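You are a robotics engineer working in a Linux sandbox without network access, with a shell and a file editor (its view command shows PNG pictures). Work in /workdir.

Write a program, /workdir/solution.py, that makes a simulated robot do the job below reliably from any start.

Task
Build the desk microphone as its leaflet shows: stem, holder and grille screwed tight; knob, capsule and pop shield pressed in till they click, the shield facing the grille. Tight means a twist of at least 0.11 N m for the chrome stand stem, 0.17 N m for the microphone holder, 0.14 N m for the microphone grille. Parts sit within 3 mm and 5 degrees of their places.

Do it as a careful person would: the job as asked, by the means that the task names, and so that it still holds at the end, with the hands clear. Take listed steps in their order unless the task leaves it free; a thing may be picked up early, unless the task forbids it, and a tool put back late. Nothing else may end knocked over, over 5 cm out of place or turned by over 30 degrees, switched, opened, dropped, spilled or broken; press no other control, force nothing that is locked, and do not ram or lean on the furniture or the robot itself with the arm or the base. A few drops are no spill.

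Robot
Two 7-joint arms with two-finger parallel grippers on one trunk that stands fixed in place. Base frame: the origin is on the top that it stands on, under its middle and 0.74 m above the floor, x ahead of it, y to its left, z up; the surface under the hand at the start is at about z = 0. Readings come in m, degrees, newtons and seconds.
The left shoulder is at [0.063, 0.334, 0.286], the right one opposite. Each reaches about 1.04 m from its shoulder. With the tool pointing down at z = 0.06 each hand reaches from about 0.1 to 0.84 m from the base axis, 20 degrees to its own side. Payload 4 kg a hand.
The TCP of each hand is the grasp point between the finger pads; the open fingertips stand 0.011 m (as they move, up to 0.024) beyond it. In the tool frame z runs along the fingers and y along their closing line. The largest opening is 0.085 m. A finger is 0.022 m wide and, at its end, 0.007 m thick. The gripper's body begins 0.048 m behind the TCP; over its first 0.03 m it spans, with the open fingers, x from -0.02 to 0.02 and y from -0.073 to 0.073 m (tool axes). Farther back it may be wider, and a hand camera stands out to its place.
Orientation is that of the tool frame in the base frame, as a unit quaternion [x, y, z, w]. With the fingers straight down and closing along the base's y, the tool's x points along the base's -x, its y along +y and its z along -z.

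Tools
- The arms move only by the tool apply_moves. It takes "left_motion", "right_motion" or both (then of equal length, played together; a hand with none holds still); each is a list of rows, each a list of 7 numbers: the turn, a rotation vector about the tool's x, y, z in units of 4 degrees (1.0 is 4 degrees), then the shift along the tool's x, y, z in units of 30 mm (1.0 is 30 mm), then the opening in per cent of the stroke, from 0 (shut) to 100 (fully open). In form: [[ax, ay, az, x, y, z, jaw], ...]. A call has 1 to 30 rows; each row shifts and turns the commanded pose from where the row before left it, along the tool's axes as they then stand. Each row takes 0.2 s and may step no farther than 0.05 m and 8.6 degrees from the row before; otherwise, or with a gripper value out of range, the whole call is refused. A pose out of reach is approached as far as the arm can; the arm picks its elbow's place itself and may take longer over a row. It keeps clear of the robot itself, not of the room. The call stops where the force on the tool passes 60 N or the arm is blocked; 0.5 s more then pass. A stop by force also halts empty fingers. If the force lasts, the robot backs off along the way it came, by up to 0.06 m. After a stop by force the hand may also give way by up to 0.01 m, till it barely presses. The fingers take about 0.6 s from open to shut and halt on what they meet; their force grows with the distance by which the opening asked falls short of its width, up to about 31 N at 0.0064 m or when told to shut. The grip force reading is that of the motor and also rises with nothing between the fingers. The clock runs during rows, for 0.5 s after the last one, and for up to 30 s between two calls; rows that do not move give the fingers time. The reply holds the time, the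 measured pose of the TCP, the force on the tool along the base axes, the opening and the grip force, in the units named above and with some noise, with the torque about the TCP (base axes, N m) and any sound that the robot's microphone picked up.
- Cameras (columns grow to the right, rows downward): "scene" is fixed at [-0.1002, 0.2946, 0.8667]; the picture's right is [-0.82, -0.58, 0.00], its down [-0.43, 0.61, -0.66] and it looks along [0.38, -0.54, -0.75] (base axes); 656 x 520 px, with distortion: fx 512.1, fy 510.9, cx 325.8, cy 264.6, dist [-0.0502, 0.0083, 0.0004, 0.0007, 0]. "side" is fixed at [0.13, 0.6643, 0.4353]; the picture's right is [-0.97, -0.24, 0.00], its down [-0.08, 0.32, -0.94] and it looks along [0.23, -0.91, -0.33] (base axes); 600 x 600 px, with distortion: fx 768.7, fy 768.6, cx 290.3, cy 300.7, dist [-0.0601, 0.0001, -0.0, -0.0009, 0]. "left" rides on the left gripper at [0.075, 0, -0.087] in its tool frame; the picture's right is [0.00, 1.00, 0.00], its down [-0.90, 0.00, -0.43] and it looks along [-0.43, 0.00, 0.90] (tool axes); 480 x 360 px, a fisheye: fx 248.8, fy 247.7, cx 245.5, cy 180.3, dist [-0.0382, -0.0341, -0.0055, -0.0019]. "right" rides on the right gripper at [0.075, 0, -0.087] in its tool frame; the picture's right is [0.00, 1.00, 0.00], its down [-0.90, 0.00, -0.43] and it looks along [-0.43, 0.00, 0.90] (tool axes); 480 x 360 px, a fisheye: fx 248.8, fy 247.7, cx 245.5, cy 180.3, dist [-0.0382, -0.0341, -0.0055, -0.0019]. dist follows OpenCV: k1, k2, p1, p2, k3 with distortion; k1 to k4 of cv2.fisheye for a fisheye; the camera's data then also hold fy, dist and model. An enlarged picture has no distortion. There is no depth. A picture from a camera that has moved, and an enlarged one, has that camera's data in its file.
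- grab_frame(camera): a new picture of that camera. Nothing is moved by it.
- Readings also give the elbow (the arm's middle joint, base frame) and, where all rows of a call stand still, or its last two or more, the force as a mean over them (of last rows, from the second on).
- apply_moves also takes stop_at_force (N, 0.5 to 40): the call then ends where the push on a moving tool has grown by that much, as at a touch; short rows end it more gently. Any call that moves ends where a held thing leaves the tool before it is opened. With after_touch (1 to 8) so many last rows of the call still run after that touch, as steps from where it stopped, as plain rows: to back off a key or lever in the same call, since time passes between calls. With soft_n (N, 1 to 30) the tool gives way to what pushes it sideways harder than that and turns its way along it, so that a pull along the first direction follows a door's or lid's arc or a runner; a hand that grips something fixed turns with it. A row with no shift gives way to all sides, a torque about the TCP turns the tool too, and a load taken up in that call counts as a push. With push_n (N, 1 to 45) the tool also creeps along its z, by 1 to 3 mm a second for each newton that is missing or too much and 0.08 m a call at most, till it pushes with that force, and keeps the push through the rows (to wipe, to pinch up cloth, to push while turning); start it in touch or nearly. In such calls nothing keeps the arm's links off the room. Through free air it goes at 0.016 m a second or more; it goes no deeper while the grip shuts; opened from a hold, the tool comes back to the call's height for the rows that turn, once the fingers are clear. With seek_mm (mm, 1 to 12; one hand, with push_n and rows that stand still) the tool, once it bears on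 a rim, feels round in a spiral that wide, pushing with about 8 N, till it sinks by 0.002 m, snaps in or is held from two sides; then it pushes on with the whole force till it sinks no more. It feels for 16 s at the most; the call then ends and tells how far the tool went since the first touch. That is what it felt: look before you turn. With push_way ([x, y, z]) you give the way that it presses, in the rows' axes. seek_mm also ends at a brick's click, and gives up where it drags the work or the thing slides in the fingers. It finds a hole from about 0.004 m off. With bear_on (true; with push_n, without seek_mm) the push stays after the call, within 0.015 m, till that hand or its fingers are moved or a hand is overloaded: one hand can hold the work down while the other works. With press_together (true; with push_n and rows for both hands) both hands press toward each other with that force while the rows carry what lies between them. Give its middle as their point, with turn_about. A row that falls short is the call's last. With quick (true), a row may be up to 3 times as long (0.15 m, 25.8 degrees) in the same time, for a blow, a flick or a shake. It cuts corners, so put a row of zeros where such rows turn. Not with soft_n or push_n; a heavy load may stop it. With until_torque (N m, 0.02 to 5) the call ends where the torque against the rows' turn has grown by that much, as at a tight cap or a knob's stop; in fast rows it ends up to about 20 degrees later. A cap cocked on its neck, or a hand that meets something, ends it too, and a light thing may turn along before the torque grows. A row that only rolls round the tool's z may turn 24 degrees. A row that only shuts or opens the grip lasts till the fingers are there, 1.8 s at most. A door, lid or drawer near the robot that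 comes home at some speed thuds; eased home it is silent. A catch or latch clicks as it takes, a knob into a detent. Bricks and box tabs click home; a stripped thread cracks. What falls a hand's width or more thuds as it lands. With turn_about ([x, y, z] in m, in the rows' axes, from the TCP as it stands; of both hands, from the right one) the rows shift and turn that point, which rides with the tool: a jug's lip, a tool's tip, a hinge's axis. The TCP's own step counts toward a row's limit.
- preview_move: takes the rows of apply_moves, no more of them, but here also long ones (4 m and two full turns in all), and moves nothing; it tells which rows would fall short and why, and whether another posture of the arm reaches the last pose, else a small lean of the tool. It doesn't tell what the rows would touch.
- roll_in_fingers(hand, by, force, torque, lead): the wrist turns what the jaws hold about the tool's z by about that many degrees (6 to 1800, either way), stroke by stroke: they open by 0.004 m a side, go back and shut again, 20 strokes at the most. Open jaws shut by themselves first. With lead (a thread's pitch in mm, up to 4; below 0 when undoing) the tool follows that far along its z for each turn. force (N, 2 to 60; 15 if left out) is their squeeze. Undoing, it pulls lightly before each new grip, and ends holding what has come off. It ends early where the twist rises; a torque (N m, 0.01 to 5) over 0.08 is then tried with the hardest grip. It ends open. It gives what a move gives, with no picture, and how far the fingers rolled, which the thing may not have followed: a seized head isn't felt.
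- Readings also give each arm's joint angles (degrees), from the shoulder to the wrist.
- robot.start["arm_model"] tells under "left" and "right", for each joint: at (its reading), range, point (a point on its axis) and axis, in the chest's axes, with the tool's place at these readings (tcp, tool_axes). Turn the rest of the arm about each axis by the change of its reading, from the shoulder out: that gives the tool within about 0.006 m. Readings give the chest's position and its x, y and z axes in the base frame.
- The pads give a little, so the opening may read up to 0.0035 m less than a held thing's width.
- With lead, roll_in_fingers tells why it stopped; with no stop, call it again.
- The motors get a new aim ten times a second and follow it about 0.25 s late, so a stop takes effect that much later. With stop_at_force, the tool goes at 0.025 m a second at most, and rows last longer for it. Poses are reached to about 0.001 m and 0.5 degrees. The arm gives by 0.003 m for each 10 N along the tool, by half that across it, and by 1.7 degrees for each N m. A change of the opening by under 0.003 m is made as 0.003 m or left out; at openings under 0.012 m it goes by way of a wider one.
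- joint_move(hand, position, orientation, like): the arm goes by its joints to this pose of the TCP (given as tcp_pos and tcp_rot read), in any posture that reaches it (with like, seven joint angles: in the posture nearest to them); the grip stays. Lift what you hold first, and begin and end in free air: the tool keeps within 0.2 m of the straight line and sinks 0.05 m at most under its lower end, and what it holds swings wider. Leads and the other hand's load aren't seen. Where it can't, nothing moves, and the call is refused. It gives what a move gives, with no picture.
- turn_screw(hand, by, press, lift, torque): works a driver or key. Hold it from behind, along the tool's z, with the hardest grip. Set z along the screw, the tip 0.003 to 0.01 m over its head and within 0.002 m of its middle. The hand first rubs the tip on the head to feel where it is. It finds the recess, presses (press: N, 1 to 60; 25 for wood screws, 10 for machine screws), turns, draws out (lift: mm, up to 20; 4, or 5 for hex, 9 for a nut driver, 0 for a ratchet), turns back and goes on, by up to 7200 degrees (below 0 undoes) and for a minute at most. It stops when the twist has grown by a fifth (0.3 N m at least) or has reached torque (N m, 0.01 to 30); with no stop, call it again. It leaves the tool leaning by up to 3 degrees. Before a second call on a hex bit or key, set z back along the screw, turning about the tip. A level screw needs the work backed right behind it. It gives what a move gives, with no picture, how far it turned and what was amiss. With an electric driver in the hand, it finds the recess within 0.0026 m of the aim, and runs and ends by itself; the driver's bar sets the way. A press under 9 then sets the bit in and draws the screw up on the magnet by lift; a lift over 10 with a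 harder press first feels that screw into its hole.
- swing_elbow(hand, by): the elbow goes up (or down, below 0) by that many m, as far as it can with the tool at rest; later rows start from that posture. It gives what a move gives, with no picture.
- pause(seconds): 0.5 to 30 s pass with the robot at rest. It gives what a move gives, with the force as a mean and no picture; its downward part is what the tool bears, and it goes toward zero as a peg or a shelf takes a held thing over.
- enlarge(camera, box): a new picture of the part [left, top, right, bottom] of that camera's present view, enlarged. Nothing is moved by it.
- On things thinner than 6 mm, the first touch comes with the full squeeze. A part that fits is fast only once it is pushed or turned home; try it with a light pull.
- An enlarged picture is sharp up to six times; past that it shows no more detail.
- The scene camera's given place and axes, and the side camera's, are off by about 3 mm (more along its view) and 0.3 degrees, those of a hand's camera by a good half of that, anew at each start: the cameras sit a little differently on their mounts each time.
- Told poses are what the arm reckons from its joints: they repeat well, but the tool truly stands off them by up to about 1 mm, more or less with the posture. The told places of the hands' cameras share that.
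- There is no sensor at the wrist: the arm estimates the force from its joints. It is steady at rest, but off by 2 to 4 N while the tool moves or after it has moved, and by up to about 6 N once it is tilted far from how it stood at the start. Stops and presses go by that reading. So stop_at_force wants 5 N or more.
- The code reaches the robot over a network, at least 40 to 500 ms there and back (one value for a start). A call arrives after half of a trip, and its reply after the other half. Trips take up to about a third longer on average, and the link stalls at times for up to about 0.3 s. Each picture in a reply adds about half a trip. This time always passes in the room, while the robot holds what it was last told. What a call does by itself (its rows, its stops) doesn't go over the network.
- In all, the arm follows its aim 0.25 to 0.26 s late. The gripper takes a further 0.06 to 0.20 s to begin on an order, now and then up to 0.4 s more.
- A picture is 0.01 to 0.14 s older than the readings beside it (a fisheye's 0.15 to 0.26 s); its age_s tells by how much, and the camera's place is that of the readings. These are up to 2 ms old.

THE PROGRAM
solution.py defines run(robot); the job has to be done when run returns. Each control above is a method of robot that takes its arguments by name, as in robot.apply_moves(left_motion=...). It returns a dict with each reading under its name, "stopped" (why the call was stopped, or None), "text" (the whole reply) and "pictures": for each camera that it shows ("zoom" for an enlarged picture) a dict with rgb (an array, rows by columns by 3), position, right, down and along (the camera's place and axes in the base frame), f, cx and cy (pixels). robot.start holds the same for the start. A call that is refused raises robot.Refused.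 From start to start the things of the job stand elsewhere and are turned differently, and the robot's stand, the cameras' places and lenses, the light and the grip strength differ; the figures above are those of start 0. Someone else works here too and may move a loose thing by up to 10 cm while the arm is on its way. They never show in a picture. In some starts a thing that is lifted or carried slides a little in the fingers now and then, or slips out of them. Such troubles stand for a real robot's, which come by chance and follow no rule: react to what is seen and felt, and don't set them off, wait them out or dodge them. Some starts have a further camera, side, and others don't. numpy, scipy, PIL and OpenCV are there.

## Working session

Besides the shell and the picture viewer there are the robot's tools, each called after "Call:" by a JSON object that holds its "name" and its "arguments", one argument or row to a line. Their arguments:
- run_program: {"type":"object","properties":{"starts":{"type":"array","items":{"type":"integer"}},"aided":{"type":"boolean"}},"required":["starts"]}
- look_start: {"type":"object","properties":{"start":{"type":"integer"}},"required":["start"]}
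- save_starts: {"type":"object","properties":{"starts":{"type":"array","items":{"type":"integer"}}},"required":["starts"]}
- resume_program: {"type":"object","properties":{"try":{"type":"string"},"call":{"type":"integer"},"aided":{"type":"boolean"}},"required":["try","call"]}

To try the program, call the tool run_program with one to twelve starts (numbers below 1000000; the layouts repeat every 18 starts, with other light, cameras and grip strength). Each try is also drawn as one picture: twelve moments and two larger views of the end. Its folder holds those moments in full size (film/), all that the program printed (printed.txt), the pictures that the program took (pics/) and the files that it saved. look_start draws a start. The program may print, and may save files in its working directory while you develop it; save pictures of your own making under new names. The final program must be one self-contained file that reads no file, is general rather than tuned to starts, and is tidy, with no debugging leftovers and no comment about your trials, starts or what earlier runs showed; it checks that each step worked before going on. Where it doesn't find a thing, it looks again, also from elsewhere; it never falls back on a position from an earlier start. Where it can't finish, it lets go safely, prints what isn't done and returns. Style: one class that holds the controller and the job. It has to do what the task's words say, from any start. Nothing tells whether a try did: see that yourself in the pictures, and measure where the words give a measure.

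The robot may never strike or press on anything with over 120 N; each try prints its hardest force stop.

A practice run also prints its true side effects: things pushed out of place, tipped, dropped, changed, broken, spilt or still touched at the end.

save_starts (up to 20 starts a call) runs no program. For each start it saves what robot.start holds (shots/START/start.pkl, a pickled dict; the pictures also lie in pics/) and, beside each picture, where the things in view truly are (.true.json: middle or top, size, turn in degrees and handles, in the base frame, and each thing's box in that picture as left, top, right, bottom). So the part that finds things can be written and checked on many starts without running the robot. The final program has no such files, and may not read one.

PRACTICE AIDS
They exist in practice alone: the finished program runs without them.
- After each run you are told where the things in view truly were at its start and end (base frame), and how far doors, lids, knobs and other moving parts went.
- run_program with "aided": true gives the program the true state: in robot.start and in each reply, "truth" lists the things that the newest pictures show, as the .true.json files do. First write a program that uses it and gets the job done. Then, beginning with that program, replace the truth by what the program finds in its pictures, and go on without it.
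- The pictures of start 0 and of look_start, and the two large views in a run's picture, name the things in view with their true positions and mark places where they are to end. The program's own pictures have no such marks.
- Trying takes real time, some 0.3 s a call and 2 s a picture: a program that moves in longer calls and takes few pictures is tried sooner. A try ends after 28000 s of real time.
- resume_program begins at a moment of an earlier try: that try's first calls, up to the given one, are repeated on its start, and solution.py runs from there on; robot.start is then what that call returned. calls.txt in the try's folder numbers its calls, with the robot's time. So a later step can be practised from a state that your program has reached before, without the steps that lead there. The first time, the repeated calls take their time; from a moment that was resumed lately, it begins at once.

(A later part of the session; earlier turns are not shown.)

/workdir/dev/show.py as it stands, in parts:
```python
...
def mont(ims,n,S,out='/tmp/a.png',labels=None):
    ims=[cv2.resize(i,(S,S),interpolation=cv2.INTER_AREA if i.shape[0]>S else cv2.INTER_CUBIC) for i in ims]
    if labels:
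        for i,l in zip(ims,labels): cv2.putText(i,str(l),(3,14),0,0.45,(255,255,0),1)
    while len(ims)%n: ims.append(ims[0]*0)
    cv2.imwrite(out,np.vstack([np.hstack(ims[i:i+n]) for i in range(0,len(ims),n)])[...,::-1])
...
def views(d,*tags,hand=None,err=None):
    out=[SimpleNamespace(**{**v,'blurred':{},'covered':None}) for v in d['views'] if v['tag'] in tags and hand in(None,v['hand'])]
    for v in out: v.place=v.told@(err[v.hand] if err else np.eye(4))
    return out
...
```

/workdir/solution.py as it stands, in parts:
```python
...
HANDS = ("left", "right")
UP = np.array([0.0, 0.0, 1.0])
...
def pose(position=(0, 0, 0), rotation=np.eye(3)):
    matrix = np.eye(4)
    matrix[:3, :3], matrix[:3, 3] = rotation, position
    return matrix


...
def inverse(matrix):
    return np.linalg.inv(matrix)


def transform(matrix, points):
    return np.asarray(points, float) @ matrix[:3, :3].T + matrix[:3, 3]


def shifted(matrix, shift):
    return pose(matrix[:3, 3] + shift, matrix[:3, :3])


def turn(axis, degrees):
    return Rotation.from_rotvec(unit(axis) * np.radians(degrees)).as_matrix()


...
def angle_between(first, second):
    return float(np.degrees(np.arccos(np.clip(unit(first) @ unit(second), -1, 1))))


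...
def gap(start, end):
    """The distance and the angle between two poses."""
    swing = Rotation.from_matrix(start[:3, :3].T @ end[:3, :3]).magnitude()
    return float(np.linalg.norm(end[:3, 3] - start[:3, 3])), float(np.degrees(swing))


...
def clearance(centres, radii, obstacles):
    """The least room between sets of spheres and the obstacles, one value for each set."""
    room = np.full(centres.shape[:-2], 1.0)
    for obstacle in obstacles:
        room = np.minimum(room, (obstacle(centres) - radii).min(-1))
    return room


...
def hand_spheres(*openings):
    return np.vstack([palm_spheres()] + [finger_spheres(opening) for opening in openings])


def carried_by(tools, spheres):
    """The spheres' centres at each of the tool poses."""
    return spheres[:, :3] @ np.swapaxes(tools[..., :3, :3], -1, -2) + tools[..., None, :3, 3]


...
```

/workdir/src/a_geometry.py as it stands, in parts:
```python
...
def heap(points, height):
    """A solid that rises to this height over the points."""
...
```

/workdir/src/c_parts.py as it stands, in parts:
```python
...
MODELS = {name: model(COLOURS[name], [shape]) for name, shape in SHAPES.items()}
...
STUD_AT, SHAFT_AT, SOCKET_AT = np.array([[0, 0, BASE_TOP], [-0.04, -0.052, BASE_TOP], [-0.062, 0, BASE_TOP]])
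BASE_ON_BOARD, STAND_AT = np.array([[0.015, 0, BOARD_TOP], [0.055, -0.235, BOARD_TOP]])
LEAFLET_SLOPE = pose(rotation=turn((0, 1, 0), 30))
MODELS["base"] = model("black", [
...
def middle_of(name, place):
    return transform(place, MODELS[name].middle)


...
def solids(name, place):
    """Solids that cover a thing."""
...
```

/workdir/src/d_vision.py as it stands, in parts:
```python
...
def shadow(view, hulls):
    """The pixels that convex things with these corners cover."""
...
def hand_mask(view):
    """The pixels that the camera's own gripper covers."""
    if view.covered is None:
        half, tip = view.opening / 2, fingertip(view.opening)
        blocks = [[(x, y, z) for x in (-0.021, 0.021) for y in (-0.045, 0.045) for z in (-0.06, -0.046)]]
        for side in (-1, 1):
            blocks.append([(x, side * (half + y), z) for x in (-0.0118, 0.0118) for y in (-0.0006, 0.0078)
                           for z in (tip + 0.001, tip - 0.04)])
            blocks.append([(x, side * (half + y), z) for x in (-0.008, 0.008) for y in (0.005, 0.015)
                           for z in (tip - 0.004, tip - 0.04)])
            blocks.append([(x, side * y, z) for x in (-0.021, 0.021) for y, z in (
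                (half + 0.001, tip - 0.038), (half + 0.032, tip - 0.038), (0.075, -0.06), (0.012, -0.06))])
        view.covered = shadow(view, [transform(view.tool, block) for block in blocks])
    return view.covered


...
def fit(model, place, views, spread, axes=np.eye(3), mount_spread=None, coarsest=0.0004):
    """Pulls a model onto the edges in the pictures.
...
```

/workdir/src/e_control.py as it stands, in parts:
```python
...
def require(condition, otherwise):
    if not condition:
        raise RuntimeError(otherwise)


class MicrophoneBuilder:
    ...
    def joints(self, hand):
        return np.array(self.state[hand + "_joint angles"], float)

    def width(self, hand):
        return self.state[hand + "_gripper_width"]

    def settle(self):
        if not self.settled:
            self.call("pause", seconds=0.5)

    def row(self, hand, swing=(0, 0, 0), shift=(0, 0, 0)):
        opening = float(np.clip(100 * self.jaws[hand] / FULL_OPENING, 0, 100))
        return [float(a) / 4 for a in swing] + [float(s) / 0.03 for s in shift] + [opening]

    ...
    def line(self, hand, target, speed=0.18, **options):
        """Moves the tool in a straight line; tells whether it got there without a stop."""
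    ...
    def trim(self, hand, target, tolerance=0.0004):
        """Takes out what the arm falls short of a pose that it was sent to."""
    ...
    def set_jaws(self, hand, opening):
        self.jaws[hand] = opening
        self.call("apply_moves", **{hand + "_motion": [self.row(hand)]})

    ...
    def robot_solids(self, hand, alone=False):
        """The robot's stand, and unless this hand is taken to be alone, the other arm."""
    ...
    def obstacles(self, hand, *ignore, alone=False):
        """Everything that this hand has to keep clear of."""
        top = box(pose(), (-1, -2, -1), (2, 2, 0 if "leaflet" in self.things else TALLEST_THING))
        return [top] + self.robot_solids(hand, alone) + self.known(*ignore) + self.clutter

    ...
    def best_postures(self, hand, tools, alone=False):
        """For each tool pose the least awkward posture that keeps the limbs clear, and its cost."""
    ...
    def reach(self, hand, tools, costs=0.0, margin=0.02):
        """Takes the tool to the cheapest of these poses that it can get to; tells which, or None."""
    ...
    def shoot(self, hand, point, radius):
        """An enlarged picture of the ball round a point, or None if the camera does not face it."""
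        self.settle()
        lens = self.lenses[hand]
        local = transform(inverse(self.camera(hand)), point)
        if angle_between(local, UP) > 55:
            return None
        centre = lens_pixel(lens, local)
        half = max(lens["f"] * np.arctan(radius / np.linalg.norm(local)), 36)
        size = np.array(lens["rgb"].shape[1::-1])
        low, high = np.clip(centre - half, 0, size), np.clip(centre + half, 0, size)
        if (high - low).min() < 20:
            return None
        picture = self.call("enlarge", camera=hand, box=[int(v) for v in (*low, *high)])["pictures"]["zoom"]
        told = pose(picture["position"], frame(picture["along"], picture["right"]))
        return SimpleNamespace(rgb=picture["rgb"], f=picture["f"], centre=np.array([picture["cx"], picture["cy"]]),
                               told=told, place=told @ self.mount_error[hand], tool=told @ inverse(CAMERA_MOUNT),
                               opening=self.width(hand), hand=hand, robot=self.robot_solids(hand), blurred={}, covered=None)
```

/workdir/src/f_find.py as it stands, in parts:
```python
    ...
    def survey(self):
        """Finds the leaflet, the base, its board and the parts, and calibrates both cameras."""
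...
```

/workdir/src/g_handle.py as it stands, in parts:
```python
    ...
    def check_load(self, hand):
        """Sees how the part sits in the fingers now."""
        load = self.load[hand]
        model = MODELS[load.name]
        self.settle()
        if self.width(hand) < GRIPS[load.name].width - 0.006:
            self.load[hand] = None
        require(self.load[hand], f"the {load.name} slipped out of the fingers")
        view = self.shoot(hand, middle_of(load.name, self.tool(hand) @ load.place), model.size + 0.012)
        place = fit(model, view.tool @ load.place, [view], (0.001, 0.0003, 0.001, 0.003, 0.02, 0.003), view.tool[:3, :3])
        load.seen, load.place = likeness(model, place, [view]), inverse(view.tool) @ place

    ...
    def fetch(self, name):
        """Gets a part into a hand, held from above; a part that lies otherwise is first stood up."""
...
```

View /tmp/a.png

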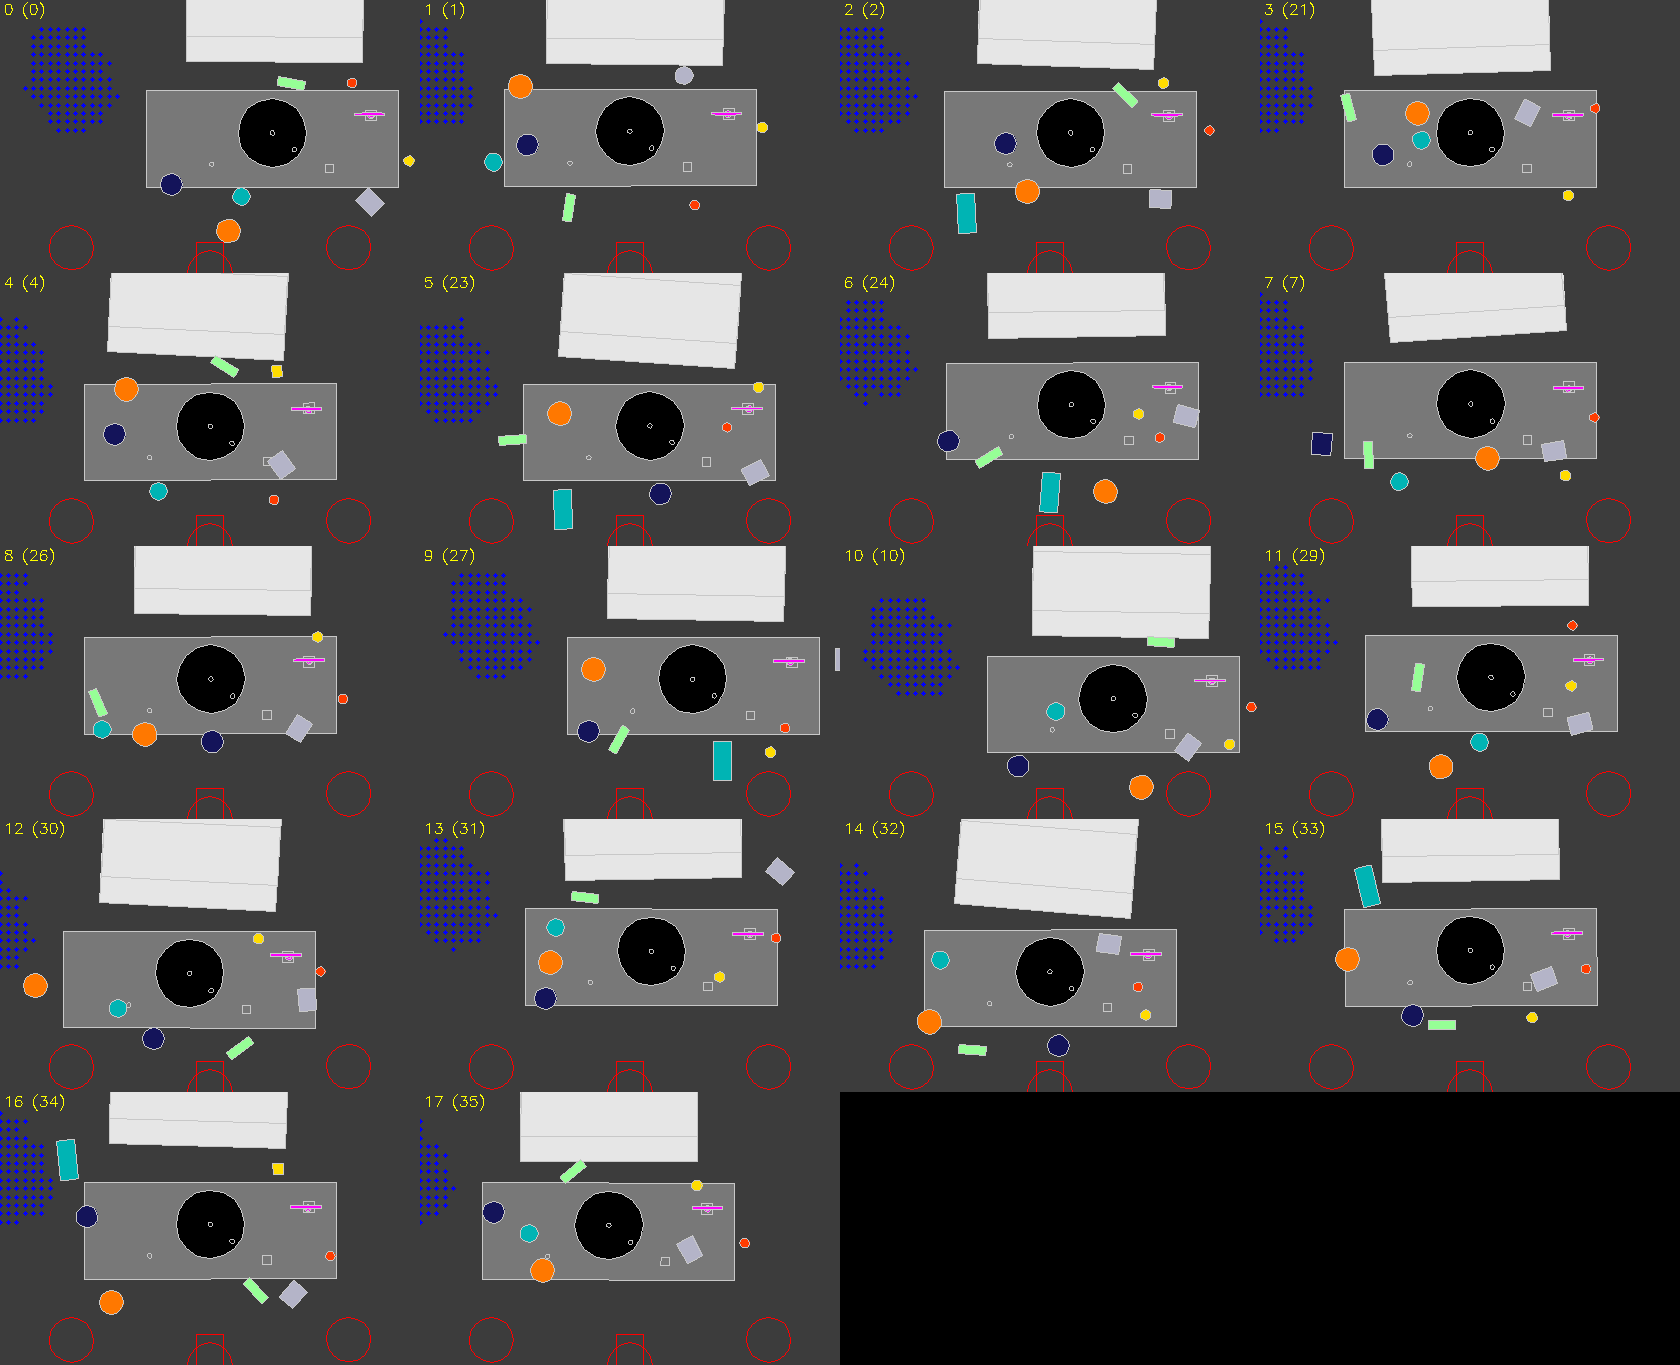

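```bash
cd /workdir; python3 - <<'E'
p='src/c_parts.py'; s=open(p).read()
s=s.replace('''LEAFLET_SLOPE =''','''
# For each part, in the order of the leaflet: where its foot ends up on the base, how far over that seat it first
# meets what takes it, and what that is.
SEATS = {name: SimpleNamespace(at=at + rise / 1000 * UP, entry=entry / 1000, on=on) for name, at, rise, entry, on in [
    ("knob", SHAFT_AT, 0, 11, "base"), ("stem", STUD_AT, 0, 12, "base"), ("holder", STUD_AT, 55, 9, "stem"),
    ("body", STUD_AT, 71, 30, "holder"), ("ring", STUD_AT, 101, 63, "body"), ("capsule", STUD_AT, 156, 8, "body"),
    ("grille", STUD_AT, 156, 27, "body"), ("shield", SOCKET_AT, -13, 13, "base")]}
LEAFLET_SLOPE =''',1)
open(p,'w').write(s)

p='src/d_vision.py'; s=open(p).read()
s=s.replace('''        view.covered = shadow(view, [transform(view.tool, block) for block in blocks])''','''        view.covered = shadow(view, [transform(view.tool, block) for block in blocks + view.carried])''')
s=s.replace('''"""The pixels that the camera's own gripper covers."""''','''"""The pixels that the camera's own gripper covers, with what it carries."""''')
open(p,'w').write(s)

p='src/e_control.py'; s=open(p).read()
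s=s.replace('''                               opening=self.width(hand), hand=hand, robot=self.robot_solids(hand), blurred={}, covered=None)''','''                               opening=self.width(hand), robot=self.robot_solids(hand), blurred={}, covered=None,
                               carried=[solid.corners for solid in solids(load.name, load.place)] if load else [])''')
s=s.replace('''        lens = self.lenses[hand]
''','''        lens, load = self.lenses[hand], self.load[hand]
''')
open(p,'w').write(s)

p='src/g_handle.py'; s=open(p).read()
s=s.replace('''        place = fit(model, view.tool @ load.place, [view]''','''        view.carried = []
        place = fit(model, view.tool @ load.place, [view]''')
open(p,'w').write(s)
p='dev/show.py'; s=open(p).read()
s=s.replace("{**v,'blurred':{},'covered':None}","{'carried':[],**v,'blurred':{},'covered':None}")
open(p,'w').write(s)
E
cat > src/h_fit.py <<'E'

    # ------------------------------------------------------------ fitting

    def seat(self, hand, name):
        return self.base_for[hand] @ pose(SEATS[name].at)

    def bring(self, hand, name):
        """Takes the held part to just over what takes it; tells the tool's pose with the part on its seat."""
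        load, entry = self.load[hand], SEATS[name].entry
        spins = np.array([pose(rotation=turn(UP, way)) for way in ((0, 180) if name == "shield" else range(0, 360, 15))])
        tools = self.seat(hand, name) @ spins @ inverse(load.place)
        spheres = hand_spheres(GRIPS[name].width + FINGER_ROOM)
        room = clearance(carried_by(tools, spheres), spheres[:, 3], self.obstacles(hand, "base", *self.fitted))
        wrists = self.best_postures(hand, tools)[0][:, 6]
        costs = np.where(room > 0.004, 60 * (0.06 - room) + np.abs(wrists) / 60, np.inf)
        chosen = self.reach(hand, [shifted(tool, (entry + 0.04) * UP) for tool in tools], costs, 0.012)
        require(chosen is not None, f"the {hand} hand cannot bring the {name} over its seat")
        self.check_load(hand)
        base = self.base_for[hand]
        view = self.shoot(hand, middle_of("base", base), 0.1)
        base = fit(MODELS["base"], base, [view], (0.001, 0.001, 0.0001, 0.0005, 0.0005, 0.004))
        tool = base @ pose(SEATS[name].at) @ spins[chosen] @ inverse(load.place)
        self.line(hand, shifted(tool, (entry + 0.004) * UP), speed=0.08)
        self.trim(hand, shifted(tool, (entry + 0.004) * UP))
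        return tool
E
cat > dev/harness.py <<'E'

# ---- dev harness
import pickle, os, time as _time, traceback
np.set_printoptions(precision=2, suppress=True, linewidth=200)
class Dev(MicrophoneBuilder):
    ncalls = 0; shots = []; tag = ''; log = None
    def note(self, *a):
        print(f'[{self.ncalls} {self.state["time"]:.0f}s]', *a, file=Dev.log, flush=True)
    def call(self, control, **arguments):
        self.ncalls += 1
        try:
            r = super().call(control, **arguments)
        except self.robot.Refused as e:
            self.note('REFUSED', control, str(e)[:200]); raise
        if 'truth' in r: self.truth = {**getattr(self, 'truth', {}), **{t['name']: t for t in r['truth']}} if isinstance(r['truth'], list) else r['truth']
        opts = {k: v for k, v in arguments.items() if not k.endswith('motion') and k not in ('like', 'orientation', 'position', 'box')}
        extra = [l for l in r.get('text', '').split('\n') if any(w in l.lower() for w in ('sound', 'heard', 'click', 'thud', 'crack'))]
        if r.get('stopped') or extra or control == 'roll_in_fingers' or 'push_n' in arguments:
            self.note(control, opts, 'STOP:', r.get('stopped'), extra)
        print(self.ncalls, control, opts, r.get('text', '')[:1500], file=Dev.full, flush=True)
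        return r
    def shoot(self, hand, point, radius):
        v = super().shoot(hand, point, radius)
        if v is not None:
            Dev.shots.append(dict(rgb=v.rgb, f=v.f, centre=v.centre, told=v.told, tool=v.tool, opening=v.opening, hand=hand, carried=v.carried,
                                  tag=self.tag, call=self.ncalls, err=self.mount_error[hand], point=point))
        return v
    def checkpoint(self, name):
        d = {k: v for k, v in vars(self).items() if k not in ('robot', 'clutter')}
        d['state'] = {k: v for k, v in d['state'].items() if k != 'pictures'}
        d['cloth'] = [c.corners for c in self.clutter]
        pickle.dump(d, open(f'ck_{name}.pkl', 'wb')); self.note('ck', name)
    def check_load(self, hand):
        before = self.load[hand].place
        super().check_load(hand); l = self.load[hand]
        self.note('load', l.name, 'seen %.2f' % l.seen, 'foot', l.place[:3, 3] * 1000, 'axis', np.degrees(l.place[:2, 2]), 'moved %.2f mm %.1f deg' % (gap(before, l.place)[0] * 1000, gap(before, l.place)[1]), 'w %.1f' % (self.width(hand) * 1000))
    def examine(self, name):
        self.tag = name; r = super().examine(name)
        self.note('examine', name, r, *((middle_of(name, self.things[name]) * 1000, 'tilt %.1f' % angle_between(self.things[name][:3, 2], UP)) if name in self.things else ()))
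        return r
    def pick(self, *a, **k):
        r = super().pick(*a, **k); self.note('picked', r); return r
    def look_round(self, wanted):
        self.note('look_round', wanted); self.tag = 'survey'; return super().look_round(wanted)

def begin(robot):
    Dev.log = open('log.txt', 'w'); Dev.full = open('full.txt', 'w')
    if robot.start['time'] > 0:
        d = pickle.load(open(open('/workdir/dev/resume.txt').read().strip(), 'rb'))
        b = Dev.__new__(Dev); vars(b).update(d); b.robot = robot; b.clutter = [heap(c, 0.05) for c in d['cloth']]
        b.state.update(robot.start); return b, True
    return Dev(robot), False

def run(robot):
    b, resumed = begin(robot)
    try:
        script(b, resumed)
    except Exception:
        b.note(traceback.format_exc()); print(traceback.format_exc()[-300:])
    finally:
        pickle.dump(dict(views=Dev.shots), open('data.pkl', 'wb'))
E
cat > dev/build.py <<'E'
import sys,glob
src=''.join(open(f).read() for f in sorted(glob.glob('/workdir/src/[a-y]*_*.py')))
tail=open('/workdir/dev/harness.py').read()+open(sys.argv[1]).read() if len(sys.argv)>1 else open('/workdir/src/z_run.py').read()
open('/workdir/solution.py','w').write(src+tail)
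E
cat > dev/x1.py <<'E'

def script(b, resumed):
    b.tag = 'survey'; b.survey(); b.checkpoint('survey')
    b.note({h: b.base_for[h][:3, 3] * 1000 for h in HANDS})
    hand = b.fetch('knob'); b.checkpoint('knobheld')
    tool = b.bring(hand, 'knob'); b.seat_tool = tool; b.checkpoint('knobover')
    b.line(hand, shifted(tool, -0.002 * UP), stop_at_force=6); b.settle()
    b.note('touch', (b.tool(hand) - tool)[:3, 3] * 1000, b.state[hand + '_ft_force'])
    for n in (8, 15, 25, 35):
        r = b.call('apply_moves', **{hand + '_motion': [b.row(hand)] * 6}, push_n=n)
        b.note('push', n, (b.tool(hand) - tool)[:3, 3] * 1000, b.state[hand + '_ft_force'])
    b.aim[hand] = b.tool(hand)
    b.check_load(hand); b.load[hand] = None
    b.set_jaws(hand, 0.04); b.line(hand, shifted(b.aim[hand], 0.06 * UP))
    b.shoot(hand, b.seat(hand, 'knob')[:3, 3], 0.03)
    b.fitted.append('knob'); b.things['knob'] = b.seat(hand, 'knob'); b.checkpoint('knob')
    hand = b.fetch('stem'); b.checkpoint('stemheld')
    tool = b.bring(hand, 'stem'); b.seat_tool = tool; b.checkpoint('stemover')
E
python3 dev/build.py dev/x1.py
```

```text
(no output)
```

Call:
{"name": "run_program", "arguments": {
  "starts": [8,11]
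}}

```text
start 8: the program ran to its end; ended at 520 s after 374 calls; force stops 0; side effects: none; picture: runs/009_start8/film.png
truly, at the start (base frame, m): teal microphone body middle [0.213, 0.257, 0.059], turned 24.0 degrees; orange channel ring middle [0.202, 0.155, 0.017], turned 84.0 degrees; chrome stand stem middle [0.277, 0.267, 0.022], turned -69.0 degrees; microphone holder middle [0.184, -0.005, 0.023], turned -75.0 degrees; gold capsule middle [0.433, -0.256, 0.026], turned -152.0 degrees; microphone grille middle [0.215, -0.212, 0.032], turned -122.0 degrees; orange gain knob middle [0.286, -0.316, 0.009], turned 148.0 degrees; pop shield middle [0.377, -0.232, 0.129], turned -90.0 degrees; microphone leaflet middle [0.584, -0.029, 0.133], turned -91.0 degrees; microphone base middle [0.335, 0.0, 0.028], turned -90.0 degrees; microphone board middle [0.32, 0.0, 0.013], turned -90.0 degrees; blue shorts middle [0.476, 0.478, 0.034], its own corners (two of the hem, then the upper outer ends) [[0.485, 0.527, 0.001], [0.366, 0.52, 0.001], [0.354, 0.413, 0.004], [0.503, 0.387, 0.003]], the middle of its top edge [0.398, 0.458, 0.001], 18% lying open
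truly, at the end (base frame, m): teal microphone body middle [0.213, 0.257, 0.059], turned 24.0 degrees; orange channel ring middle [0.201, 0.155, 0.017], turned 84.0 degrees; chrome stand stem middle [0.39, 0.179, 0.044], turned -20.0 degrees; microphone holder middle [0.184, -0.005, 0.023], turned -75.0 degrees; gold capsule middle [0.433, -0.256, 0.026], turned -152.0 degrees; microphone grille middle [0.215, -0.212, 0.032], turned -122.0 degrees; orange gain knob middle [0.295, -0.052, 0.043], turned 177.0 degrees; pop shield middle [0.381, -0.229, 0.129], turned -89.0 degrees; microphone base middle [0.335, 0.0, 0.028], turned -90.0 degrees; microphone board middle [0.32, 0.0, 0.013], turned -90.0 degrees; microphone leaflet middle [0.584, -0.029, 0.133], turned -91.0 degrees; blue shorts middle [0.476, 0.478, 0.034], its own corners (two of the hem, then the upper outer ends) [[0.485, 0.527, 0.001], [0.366, 0.52, 0.001], [0.354, 0.413, 0.004], [0.503, 0.387, 0.003]], the middle of its top edge [0.398, 0.458, 0.001], 18% lying open
truly, parts that move: brown box inner wall turns from 90 (shut) to 0 (open) degrees: -0 at the start, -0 to -0 on the way, -0 at the end
 require(False, f"the {name} does not come to stand where it can be taken")
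    ~~~~~~~^^^^^^^^^^^^^^^^^^^^^^^^^^^^^^^^^^^^^^^^^^^^^^^^^^^^^^^^^^^^^^^^^^^
  File "solution.py", line 939, in require
    raise RuntimeError(otherwise)
RuntimeError: the stem does not come to stand where it can be taken

start 11: the program ran to its end; ended at 289 s after 179 calls; force stops 0; side effects: mic stem is still touched; picture: runs/009_start11/film.png
truly, at the start (base frame, m): teal microphone body middle [0.183, -0.023, 0.047], turned -134.0 degrees; orange channel ring middle [0.124, 0.069, 0.006], turned 84.0 degrees; chrome stand stem middle [0.337, 0.124, 0.022], turned 81.0 degrees; microphone holder middle [0.236, 0.221, 0.035], turned 71.0 degrees; gold capsule middle [0.317, -0.241, 0.026], turned -90.0 degrees; microphone grille middle [0.227, -0.262, 0.033], turned -167.0 degrees; orange gain knob middle [0.461, -0.244, 0.009], turned 94.0 degrees; pop shield middle [0.377, -0.282, 0.129], turned -90.0 degrees; microphone base middle [0.335, -0.05, 0.028], turned -90.0 degrees; microphone board middle [0.32, -0.05, 0.013], turned -90.0 degrees; microphone leaflet middle [0.6, -0.071, 0.133], turned -90.0 degrees
truly, at the end (base frame, m): teal microphone body middle [0.183, -0.023, 0.047], turned -134.0 degrees; orange channel ring middle [0.124, 0.069, 0.006], turned 84.0 degrees; chrome stand stem middle [0.336, -0.051, 0.08], turned -152.0 degrees; microphone holder middle [0.236, 0.221, 0.035], turned 71.0 degrees; gold capsule middle [0.317, -0.241, 0.026], turned -90.0 degrees; microphone grille middle [0.227, -0.262, 0.033], turned -167.0 degrees; orange gain knob middle [0.296, -0.103, 0.043], turned 4.0 degrees; pop shield middle [0.38, -0.279, 0.129], turned -89.0 degrees; microphone base middle [0.335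, -0.051, 0.028], turned -89.0 degrees; microphone board middle [0.32, -0.05, 0.013], turned -90.0 degrees; microphone leaflet middle [0.6, -0.071, 0.133], turned -90.0 degrees
```

```bash
cd /workdir; cat runs/009_start8/log.txt | cut -c1-220 | head -50; echo; cat runs/009_start11/log.txt | cut -c1-220; ls runs/009_start11 runs/009_start11/film
```

```text
[54 115s] ck survey
[54 115s] {'left': array([335.53,   1.25,  11.41]), 'right': array([334.36,   0.57,  11.5 ])}
[65 130s] examine knob True [ 286.82 -314.99    8.79] tilt 0.0
[77 144s] load knob seen 0.71 foot [ 0.99  0.13 26.97] axis [ 0.19 -0.16] moved 1.08 mm 0.2 deg w 21.7
[77 144s] picked ('left', None)
[77 144s] ck knobheld
[82 152s] load knob seen 0.79 foot [ 1.11  0.16 26.77] axis [ 0.14 -0.18] moved 0.24 mm 0.1 deg w 21.7
[87 156s] ck knobover
[88 157s] apply_moves {'stop_at_force': 6} STOP: stopped in row 1 (left hand): the force on the tool changed by as much as was asked; the commanded pose now lies on the row's line, as far along as the tool got []
[89 158s] touch [-0.3  -1.07  4.36] [0.3, -2.4, 0.1]
[90 160s] apply_moves {'push_n': 8} STOP: None []
[90 160s] push 8 [-0.1  -1.27  4.16] [-0.8, -0.7, 6.2]
[91 162s] apply_moves {'push_n': 15} STOP: None ['heard: snap']
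[91 162s] push 15 [-0.4  -1.47  2.96] [-3.7, 1.0, 14.5]
[92 164s] apply_moves {'push_n': 25} STOP: None []
[92 164s] push 25 [ 0.1  -1.97 -0.84] [-3.5, 2.5, 22.7]
[93 165s] apply_moves {'push_n': 35} STOP: None []
[93 165s] push 35 [ 0.2  -2.47 -1.94] [-5.2, 6.0, 35.2]
[95 166s] load knob seen 0.78 foot [-0.28  0.16 22.24] axis [ 0.79 -0.17] moved 4.74 mm 0.6 deg w 21.3
[99 170s] ck knob
[115 199s] examine stem True [284.14 272.89  22.43] tilt 88.8
[132 226s] load stem seen 0.36 foot [-26.16   0.34  49.7 ] axis [38.66 -0.26] moved 1.90 mm 2.7 deg w 19.2
[132 226s] picked ('left', 0)
[136 235s] REFUSED joint_move it found no way there; nothing moved
[137 235s] REFUSED joint_move it found no way there; nothing moved
[143 248s] load stem seen 0.34 foot [-26.13   0.5   49.47] axis [38.68 -0.33] moved 0.28 mm 0.1 deg w 19.2
[145 250s] apply_moves {'stop_at_force': 6} STOP: stopped in row 1 (left hand): the force on the tool changed by as much as was asked; the commanded pose now lies on the row's line, as far along as the tool got []
[158 267s] examine stem True [370.05 199.24  43.52] tilt 180.0
[171 282s] load stem seen 0.41 foot [-14.69   0.12 -24.11] axis [14.88 -0.1 ] moved 0.46 mm 0.1 deg w 18.8
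[171 282s] picked ('left', 180)
[174 285s] load stem seen 0.47 foot [-14.79   0.17 -24.  ] axis [14.98 -0.1 ] moved 0.16 mm 0.1 deg w 18.8
[188 302s] examine stem True [390.11 181.09  43.74] tilt 180.0
[201 318s] load stem seen 0.48 foot [-14.08  -0.05 -24.14] axis [15.05  0.22] moved 0.19 mm 0.4 deg w 19.6
[201 318s] picked ('left', 180)
[204 321s] load stem seen 0.47 foot [-14.14  -0.07 -24.08] axis [15.09  0.24] moved 0.09 mm 0.1 deg w 19.6
[218 338s] examine stem True [390.22 180.41  44.04] tilt 180.0
[231 354s] load stem seen 0.42 foot [-14.51  -0.08 -24.3 ] axis [14.52  0.12] moved 0.38 mm 0.3 deg w 19.2
[231 354s] picked ('left', 180)
[234 356s] load stem seen 0.44 foot [-14.51  -0.09 -24.28] axis [14.45  0.12] moved 0.02 mm 0.1 deg w 19.2
[248 373s] examine stem True [389.83 181.01  43.51] tilt 180.0
[261 390s] load stem seen 0.54 foot [ 13.53   0.31 -24.52] axis [-14.84  -0.05] moved 0.83 mm 0.1 deg w 19.9
[261 390s] picked ('left', 180)
[264 392s] load stem seen 0.51 foot [ 13.45   0.4  -24.44] axis [-14.78  -0.12] moved 0.15 mm 0.1 deg w 19.6
[278 410s] examine stem True [390.37 181.42  43.83] tilt 180.0
[296 431s] load stem seen 0.41 foot [-14.02  -0.01 -24.33] axis [14.74  0.04] moved 0.40 mm 0.1 deg w 18.8
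[296 431s] picked ('left', 180)
[299 433s] load stem seen 0.48 foot [-14.14  -0.05 -24.24] axis [14.84  0.03] moved 0.16 mm 0.1 deg w 18.8
[313 450s] examine stem True [390.25 180.66  43.9 ] tilt 180.0
[331 471s] load stem seen 0.55 foot [ 14.45   0.27 -23.95] axis [-14.51  -0.23] moved 0.43 mm 0.2 deg w 18.8
[331 471s] picked ('left', 180)

[52 116s] ck survey
[52 116s] {'left': array([335.37, -50.27,  12.97]), 'right': array([336.03, -48.53,  12.97])}
[65 132s] examine knob True [ 461.2  -244.29    9.14] tilt 0.0
[79 149s] load knob seen 0.75 foot [ 0.33  0.05 26.54] axis [-0.1  -0.03] moved 0.69 mm 0.0 deg w 21.8
[79 149s] picked ('left', None)
[79 149s] ck knobheld
[84 159s] load knob seen 0.75 foot [ 0.46  0.05 26.22] axis [ 0.11 -0.05] moved 0.35 mm 0.2 deg w 21.8
[92 166s] ck knobover
[93 168s] apply_moves {'stop_at_force': 6} STOP: stopped in row 1 (left hand): the force on the tool changed by as much as was asked; the commanded pose now lies on the row's line, as far along as the tool got ['heard: s
[94 169s] touch [0.71 0.67 6.78] [1.1, 1.1, -11.1]
[95 171s] apply_moves {'push_n': 8} STOP: None []
[95 171s] push 8 [ 1.01 -0.93  2.68] [-0.5, 4.4, 8.0]
[96 172s] apply_moves {'push_n': 15} STOP: None []
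[96 172s] push 15 [ 1.01 -1.03  2.68] [-1.6, 6.1, 14.1]
[97 174s] apply_moves {'push_n': 25} STOP: None []
[97 174s] push 25 [ 1.91 -2.33 -1.92] [-3.0, 5.5, 21.7]
[98 176s] apply_moves {'push_n': 35} STOP: None []
[98 176s] push 35 [ 2.21 -3.03 -3.22] [-4.8, 9.9, 34.0]
[100 177s] load knob seen 0.24 foot [ 3.12  0.18 27.27] axis [ 0.31 -0.07] moved 2.87 mm 0.2 deg w 21.8
[104 181s] ck knob
[113 192s] examine stem True [337.46 123.63  22.42] tilt 90.5
[128 220s] load stem seen 0.52 foot [-16.76   0.28  40.18] axis [39.92 -0.17] moved 1.38 mm 0.7 deg w 18.7
[128 220s] picked ('right', 0)
[131 225s] REFUSED joint_move it found no way there; nothing moved
[136 232s] load stem seen 0.57 foot [-16.82   0.43  39.83] axis [40.35 -0.  ] moved 0.39 mm 0.6 deg w 18.4
[156 264s] examine stem True [368.82 199.64  45.46] tilt 0.0
[173 283s] load stem seen 0.45 foot [-0.13  0.04 53.19] axis [-0.13  0.1 ] moved 1.12 mm 0.3 deg w 18.7
[173 283s] picked ('left', None)
[173 283s] ck stemheld
[176 286s] load stem seen 0.49 foot [-0.25 -0.16 53.33] axis [-0.13  0.3 ] moved 0.27 mm 0.2 deg w 18.7
[179 289s] ck stemover
runs/009_start11:
calls.txt
ck_knob.pkl
ck_knobheld.pkl
ck_knobover.pkl
ck_stemheld.pkl
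ck_stemover.pkl
ck_survey.pkl
data.pkl
film
film.png
full.txt
log.txt
pics
printed.txt
solution.py

runs/009_start11/film:
00_0s.png
01_22s.png
02_40s.png
03_60s.png
04_82s.png
05_106s.png
06_129s.png
07_156s.png
08_185s.png
09_209s.png
10_249s.png
11_289s.png
```

View /workdir/runs/009_start11/film.png

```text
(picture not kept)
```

```bash
cd /workdir; grep -n "" runs/009_start11/calls.txt | tail -3; echo /workdir/runs/009_start11/ck_stemover.pkl > dev/resume.txt
cat > dev/x2.py <<'E'

def script(b, resumed):
    hand='left'; tool=b.seat_tool
    def rep(t):
        b.note(t, (b.tool(hand) - tool)[:3, 3] * 1000, 'F', b.state[hand + '_ft_force'], 'M', b.state[hand + '_moment'], 'w', b.width(hand), 'j7', b.joints(hand)[6], 'base', [(t['middle'],t.get('turn')) for n,t in getattr(b,'truth',{}).items() if 'base' in n])
    rep('over')
    b.line(hand, shifted(tool, -0.002 * UP), speed=0.01, stop_at_force=5); b.settle(); rep('touch')
    for k in range(5):
        r = b.call('roll_in_fingers', hand=hand, by=540, lead=1.5, force=15, torque=0.13)
        b.note(r['text'][:400].replace('\n',' | '), r.get('fingers rolled'), r.get('strokes')); b.settle(); rep('rolled')
        b.shoot(hand, middle_of('base', b.things['base']), 0.1)
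        if r['stopped'] and 'twist' in r['stopped']: break
E
python3 dev/build.py dev/x2.py
```

```text
176:176 286.6 s enlarge
177:177 287.9 s apply_moves
178:178 288.9 s pause
```

Call:
{"name": "resume_program", "arguments": {
  "try": "009_start11",
  "call": 179
}}

```text
refused: call: 1 to 178 in that try
```

Call:
{"name": "resume_program", "arguments": {
  "try": "009_start11",
  "call": 178
}}

```text
start 11: the program ran to its end; ended at 380 s after 8 calls; force stops 0; side effects: none; picture: runs/010_start11/film.png
truly, at the start (base frame, m): teal microphone body middle [0.183, -0.023, 0.047], turned -134.0 degrees; orange channel ring middle [0.124, 0.069, 0.006], turned 84.0 degrees; chrome stand stem middle [0.337, 0.124, 0.022], turned 81.0 degrees; microphone holder middle [0.236, 0.221, 0.035], turned 71.0 degrees; gold capsule middle [0.317, -0.241, 0.026], turned -90.0 degrees; microphone grille middle [0.227, -0.262, 0.033], turned -167.0 degrees; orange gain knob middle [0.461, -0.244, 0.009], turned 94.0 degrees; pop shield middle [0.377, -0.282, 0.129], turned -90.0 degrees; microphone base middle [0.335, -0.05, 0.028], turned -90.0 degrees; microphone board middle [0.32, -0.05, 0.013], turned -90.0 degrees; microphone leaflet middle [0.6, -0.071, 0.133], turned -90.0 degrees
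truly, at the end (base frame, m): teal microphone body middle [0.183, -0.023, 0.047], turned -134.0 degrees; orange channel ring middle [0.124, 0.069, 0.006], turned 84.0 degrees; chrome stand stem middle [0.335, -0.051, 0.064], turned -150.0 degrees; microphone holder middle [0.236, 0.221, 0.035], turned 71.0 degrees; gold capsule middle [0.317, -0.241, 0.026], turned -90.0 degrees; microphone grille middle [0.227, -0.263, 0.033], turned -167.0 degrees; orange gain knob middle [0.296, -0.103, 0.043], turned 4.0 degrees; pop shield middle [0.381, -0.279, 0.129], turned -89.0 degrees; microphone base middle [0.335, -0.051, 0.028], turned -89.0 degrees; microphone board middle [0.32, -0.05, 0.013], turned -90.0 degrees; microphone leaflet middle [0.6, -0.071, 0.133], turned -90.0 degrees
```

```bash
cd /workdir; d=$(ls -d runs/* | tail -1); echo $d; cat $d/log.txt | cut -c1-600
```

```text
runs/010_start11
[179 288s] over [ 0.05  0.37 15.84] F [-1.5, 0.2, -0.2] M [0.01, -0.27, 0.13] w 0.0187 j7 6.2 base []
[180 290s] apply_moves {'stop_at_force': 5} STOP: stopped in row 7 (left hand): the force on the tool changed by as much as was asked; the commanded pose now lies on the row's line, as far along as the tool got []
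[181 292s] touch [-0.65  0.87  5.64] F [-3.3, 1.0, 2.2] M [0.11, -0.25, 0.2] w 0.0187 j7 6.1 base []
[182 326s] roll_in_fingers {'hand': 'left', 'by': 540, 'lead': 1.5, 'force': 15, 'torque': 0.13} STOP: None []
[182 326s] time: 326.3 | left_tcp_pos: [0.3359, -0.0511, 0.0891] | left_tcp_rot: [0.504, 0.864, 0.003, -0.003] | left_ft_force: [-1.1, -1.4, 0.3] | left_mean force: [-1.1, -1.33, 0.32] | left_moment: [0.23, -0.06, 0.14] | left_gripper_width: 0.0289 | left_grasp_force: 0.0 | left_joint angles: [22.0, 50.7, -55.5, 97.3, 47.8, 59.4, 146.2] | left_elbow: [0.3618, 0.2171, 0.5559] | right_tcp_pos: [0.1997, -0.6595, 0.3999] | right_tcp_ 540.0 4
[183 327s] rolled [-0.15 -0.03  2.84] F [-1.0, -1.4, 0.2] M [0.23, -0.06, 0.14] w 0.0289 j7 146.2 base []
[185 378s] roll_in_fingers {'hand': 'left', 'by': 540, 'lead': 1.5, 'force': 15, 'torque': 0.13} STOP: the twist at the wrist rose to the torque asked for []
[185 378s] time: 378.5 | left_tcp_pos: [0.3365, -0.0507, 0.0861] | left_tcp_rot: [-0.063, 0.998, 0.003, 0.0] | left_ft_force: [-1.4, -0.5, 0.2] | left_mean force: [-1.16, -0.56, 0.37] | left_moment: [0.09, -0.14, 0.12] | left_gripper_width: 0.0289 | left_grasp_force: 0.1 | left_joint angles: [29.0, 44.5, -40.6, 97.8, 35.6, 51.7, 88.3] | left_elbow: [0.3189, 0.1951, 0.589] | right_tcp_pos: [0.1997, -0.6595, 0.3999] | right_tcp_rot 505.0 5
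[186 380s] rolled [ 0.45  0.37 -0.16] F [-1.3, -0.5, 0.3] M [0.09, -0.14, 0.13] w 0.0289 j7 88.3 base []
```

```bash
cd /workdir; grep -v -E "^(left|right)_|^chest" runs/010_start11/full.txt | cut -c1-500; grep -A22 "^93 " runs/009_start11/full.txt | grep -v -E "^(right)_|^chest" | cut -c1-300; cat > /tmp/v1.py <<'E'
import sys; sys.path.insert(0,'/workdir/dev')
from show import *
d=pickle.load(open('/workdir/runs/009_start8/data.pkl','rb'))
V=[v for v in d['views'] if v['tag']=='stem'][:12]
mont([v['rgb'].copy() for v in V],4,400,labels=[v['call'] for v in V])
E
python3 /tmp/v1.py
```

```text
180 apply_moves {'stop_at_force': 5} time: 290.4
left joints allow a turn about the tool's z of: [220.0, -230.0]
stopped in row 7 (left hand): the force on the tool changed by as much as was asked; the commanded pose now lies on the row's line, as far along as the tool got
181 pause {'seconds': 0.5} time: 291.5
182 roll_in_fingers {'hand': 'left', 'by': 540, 'lead': 1.5, 'force': 15, 'torque': 0.13} time: 326.3
fingers rolled: 540.0
strokes: 4
183 pause {'seconds': 0.5} time: 327.3
184 enlarge {'camera': 'left'} 1.27 times; it has an f, cx and cy of its own
185 roll_in_fingers {'hand': 'left', 'by': 540, 'lead': 1.5, 'force': 15, 'torque': 0.13} time: 378.5
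fingers rolled: 505.0
strokes: 5
stopped: the twist at the wrist rose to the torque asked for
186 pause {'seconds': 0.5} time: 379.6
187 enlarge {'camera': 'left'} 1.23 times; it has an f, cx and cy of its own
93 apply_moves {'stop_at_force': 6} time: 167.7
left_tcp_pos: [0.2946, -0.1005, 0.0651]
left_tcp_rot: [0.866, -0.5, 0.0, 0.0]
left_ft_force: [0.4, 0.1, -10.6]
left_moment: [0.02, 0.01, 0.08]
left_gripper_width: 0.0218
left_grasp_force: 36.5
left_joint angles: [60.1, 40.9, -1.8, 96.0, 1.7, 43.1, -2.7]
left_elbow: [0.202, 0.094, 0.604]
left joints allow a turn about the tool's z of: [230.0, -220.0]
heard: snap
stopped in row 1 (left hand): the force on the tool changed by as much as was asked; the commanded pose now lies on the row's line, as far along as the tool got
94 pause {'seconds': 0.5} time: 168.8
```

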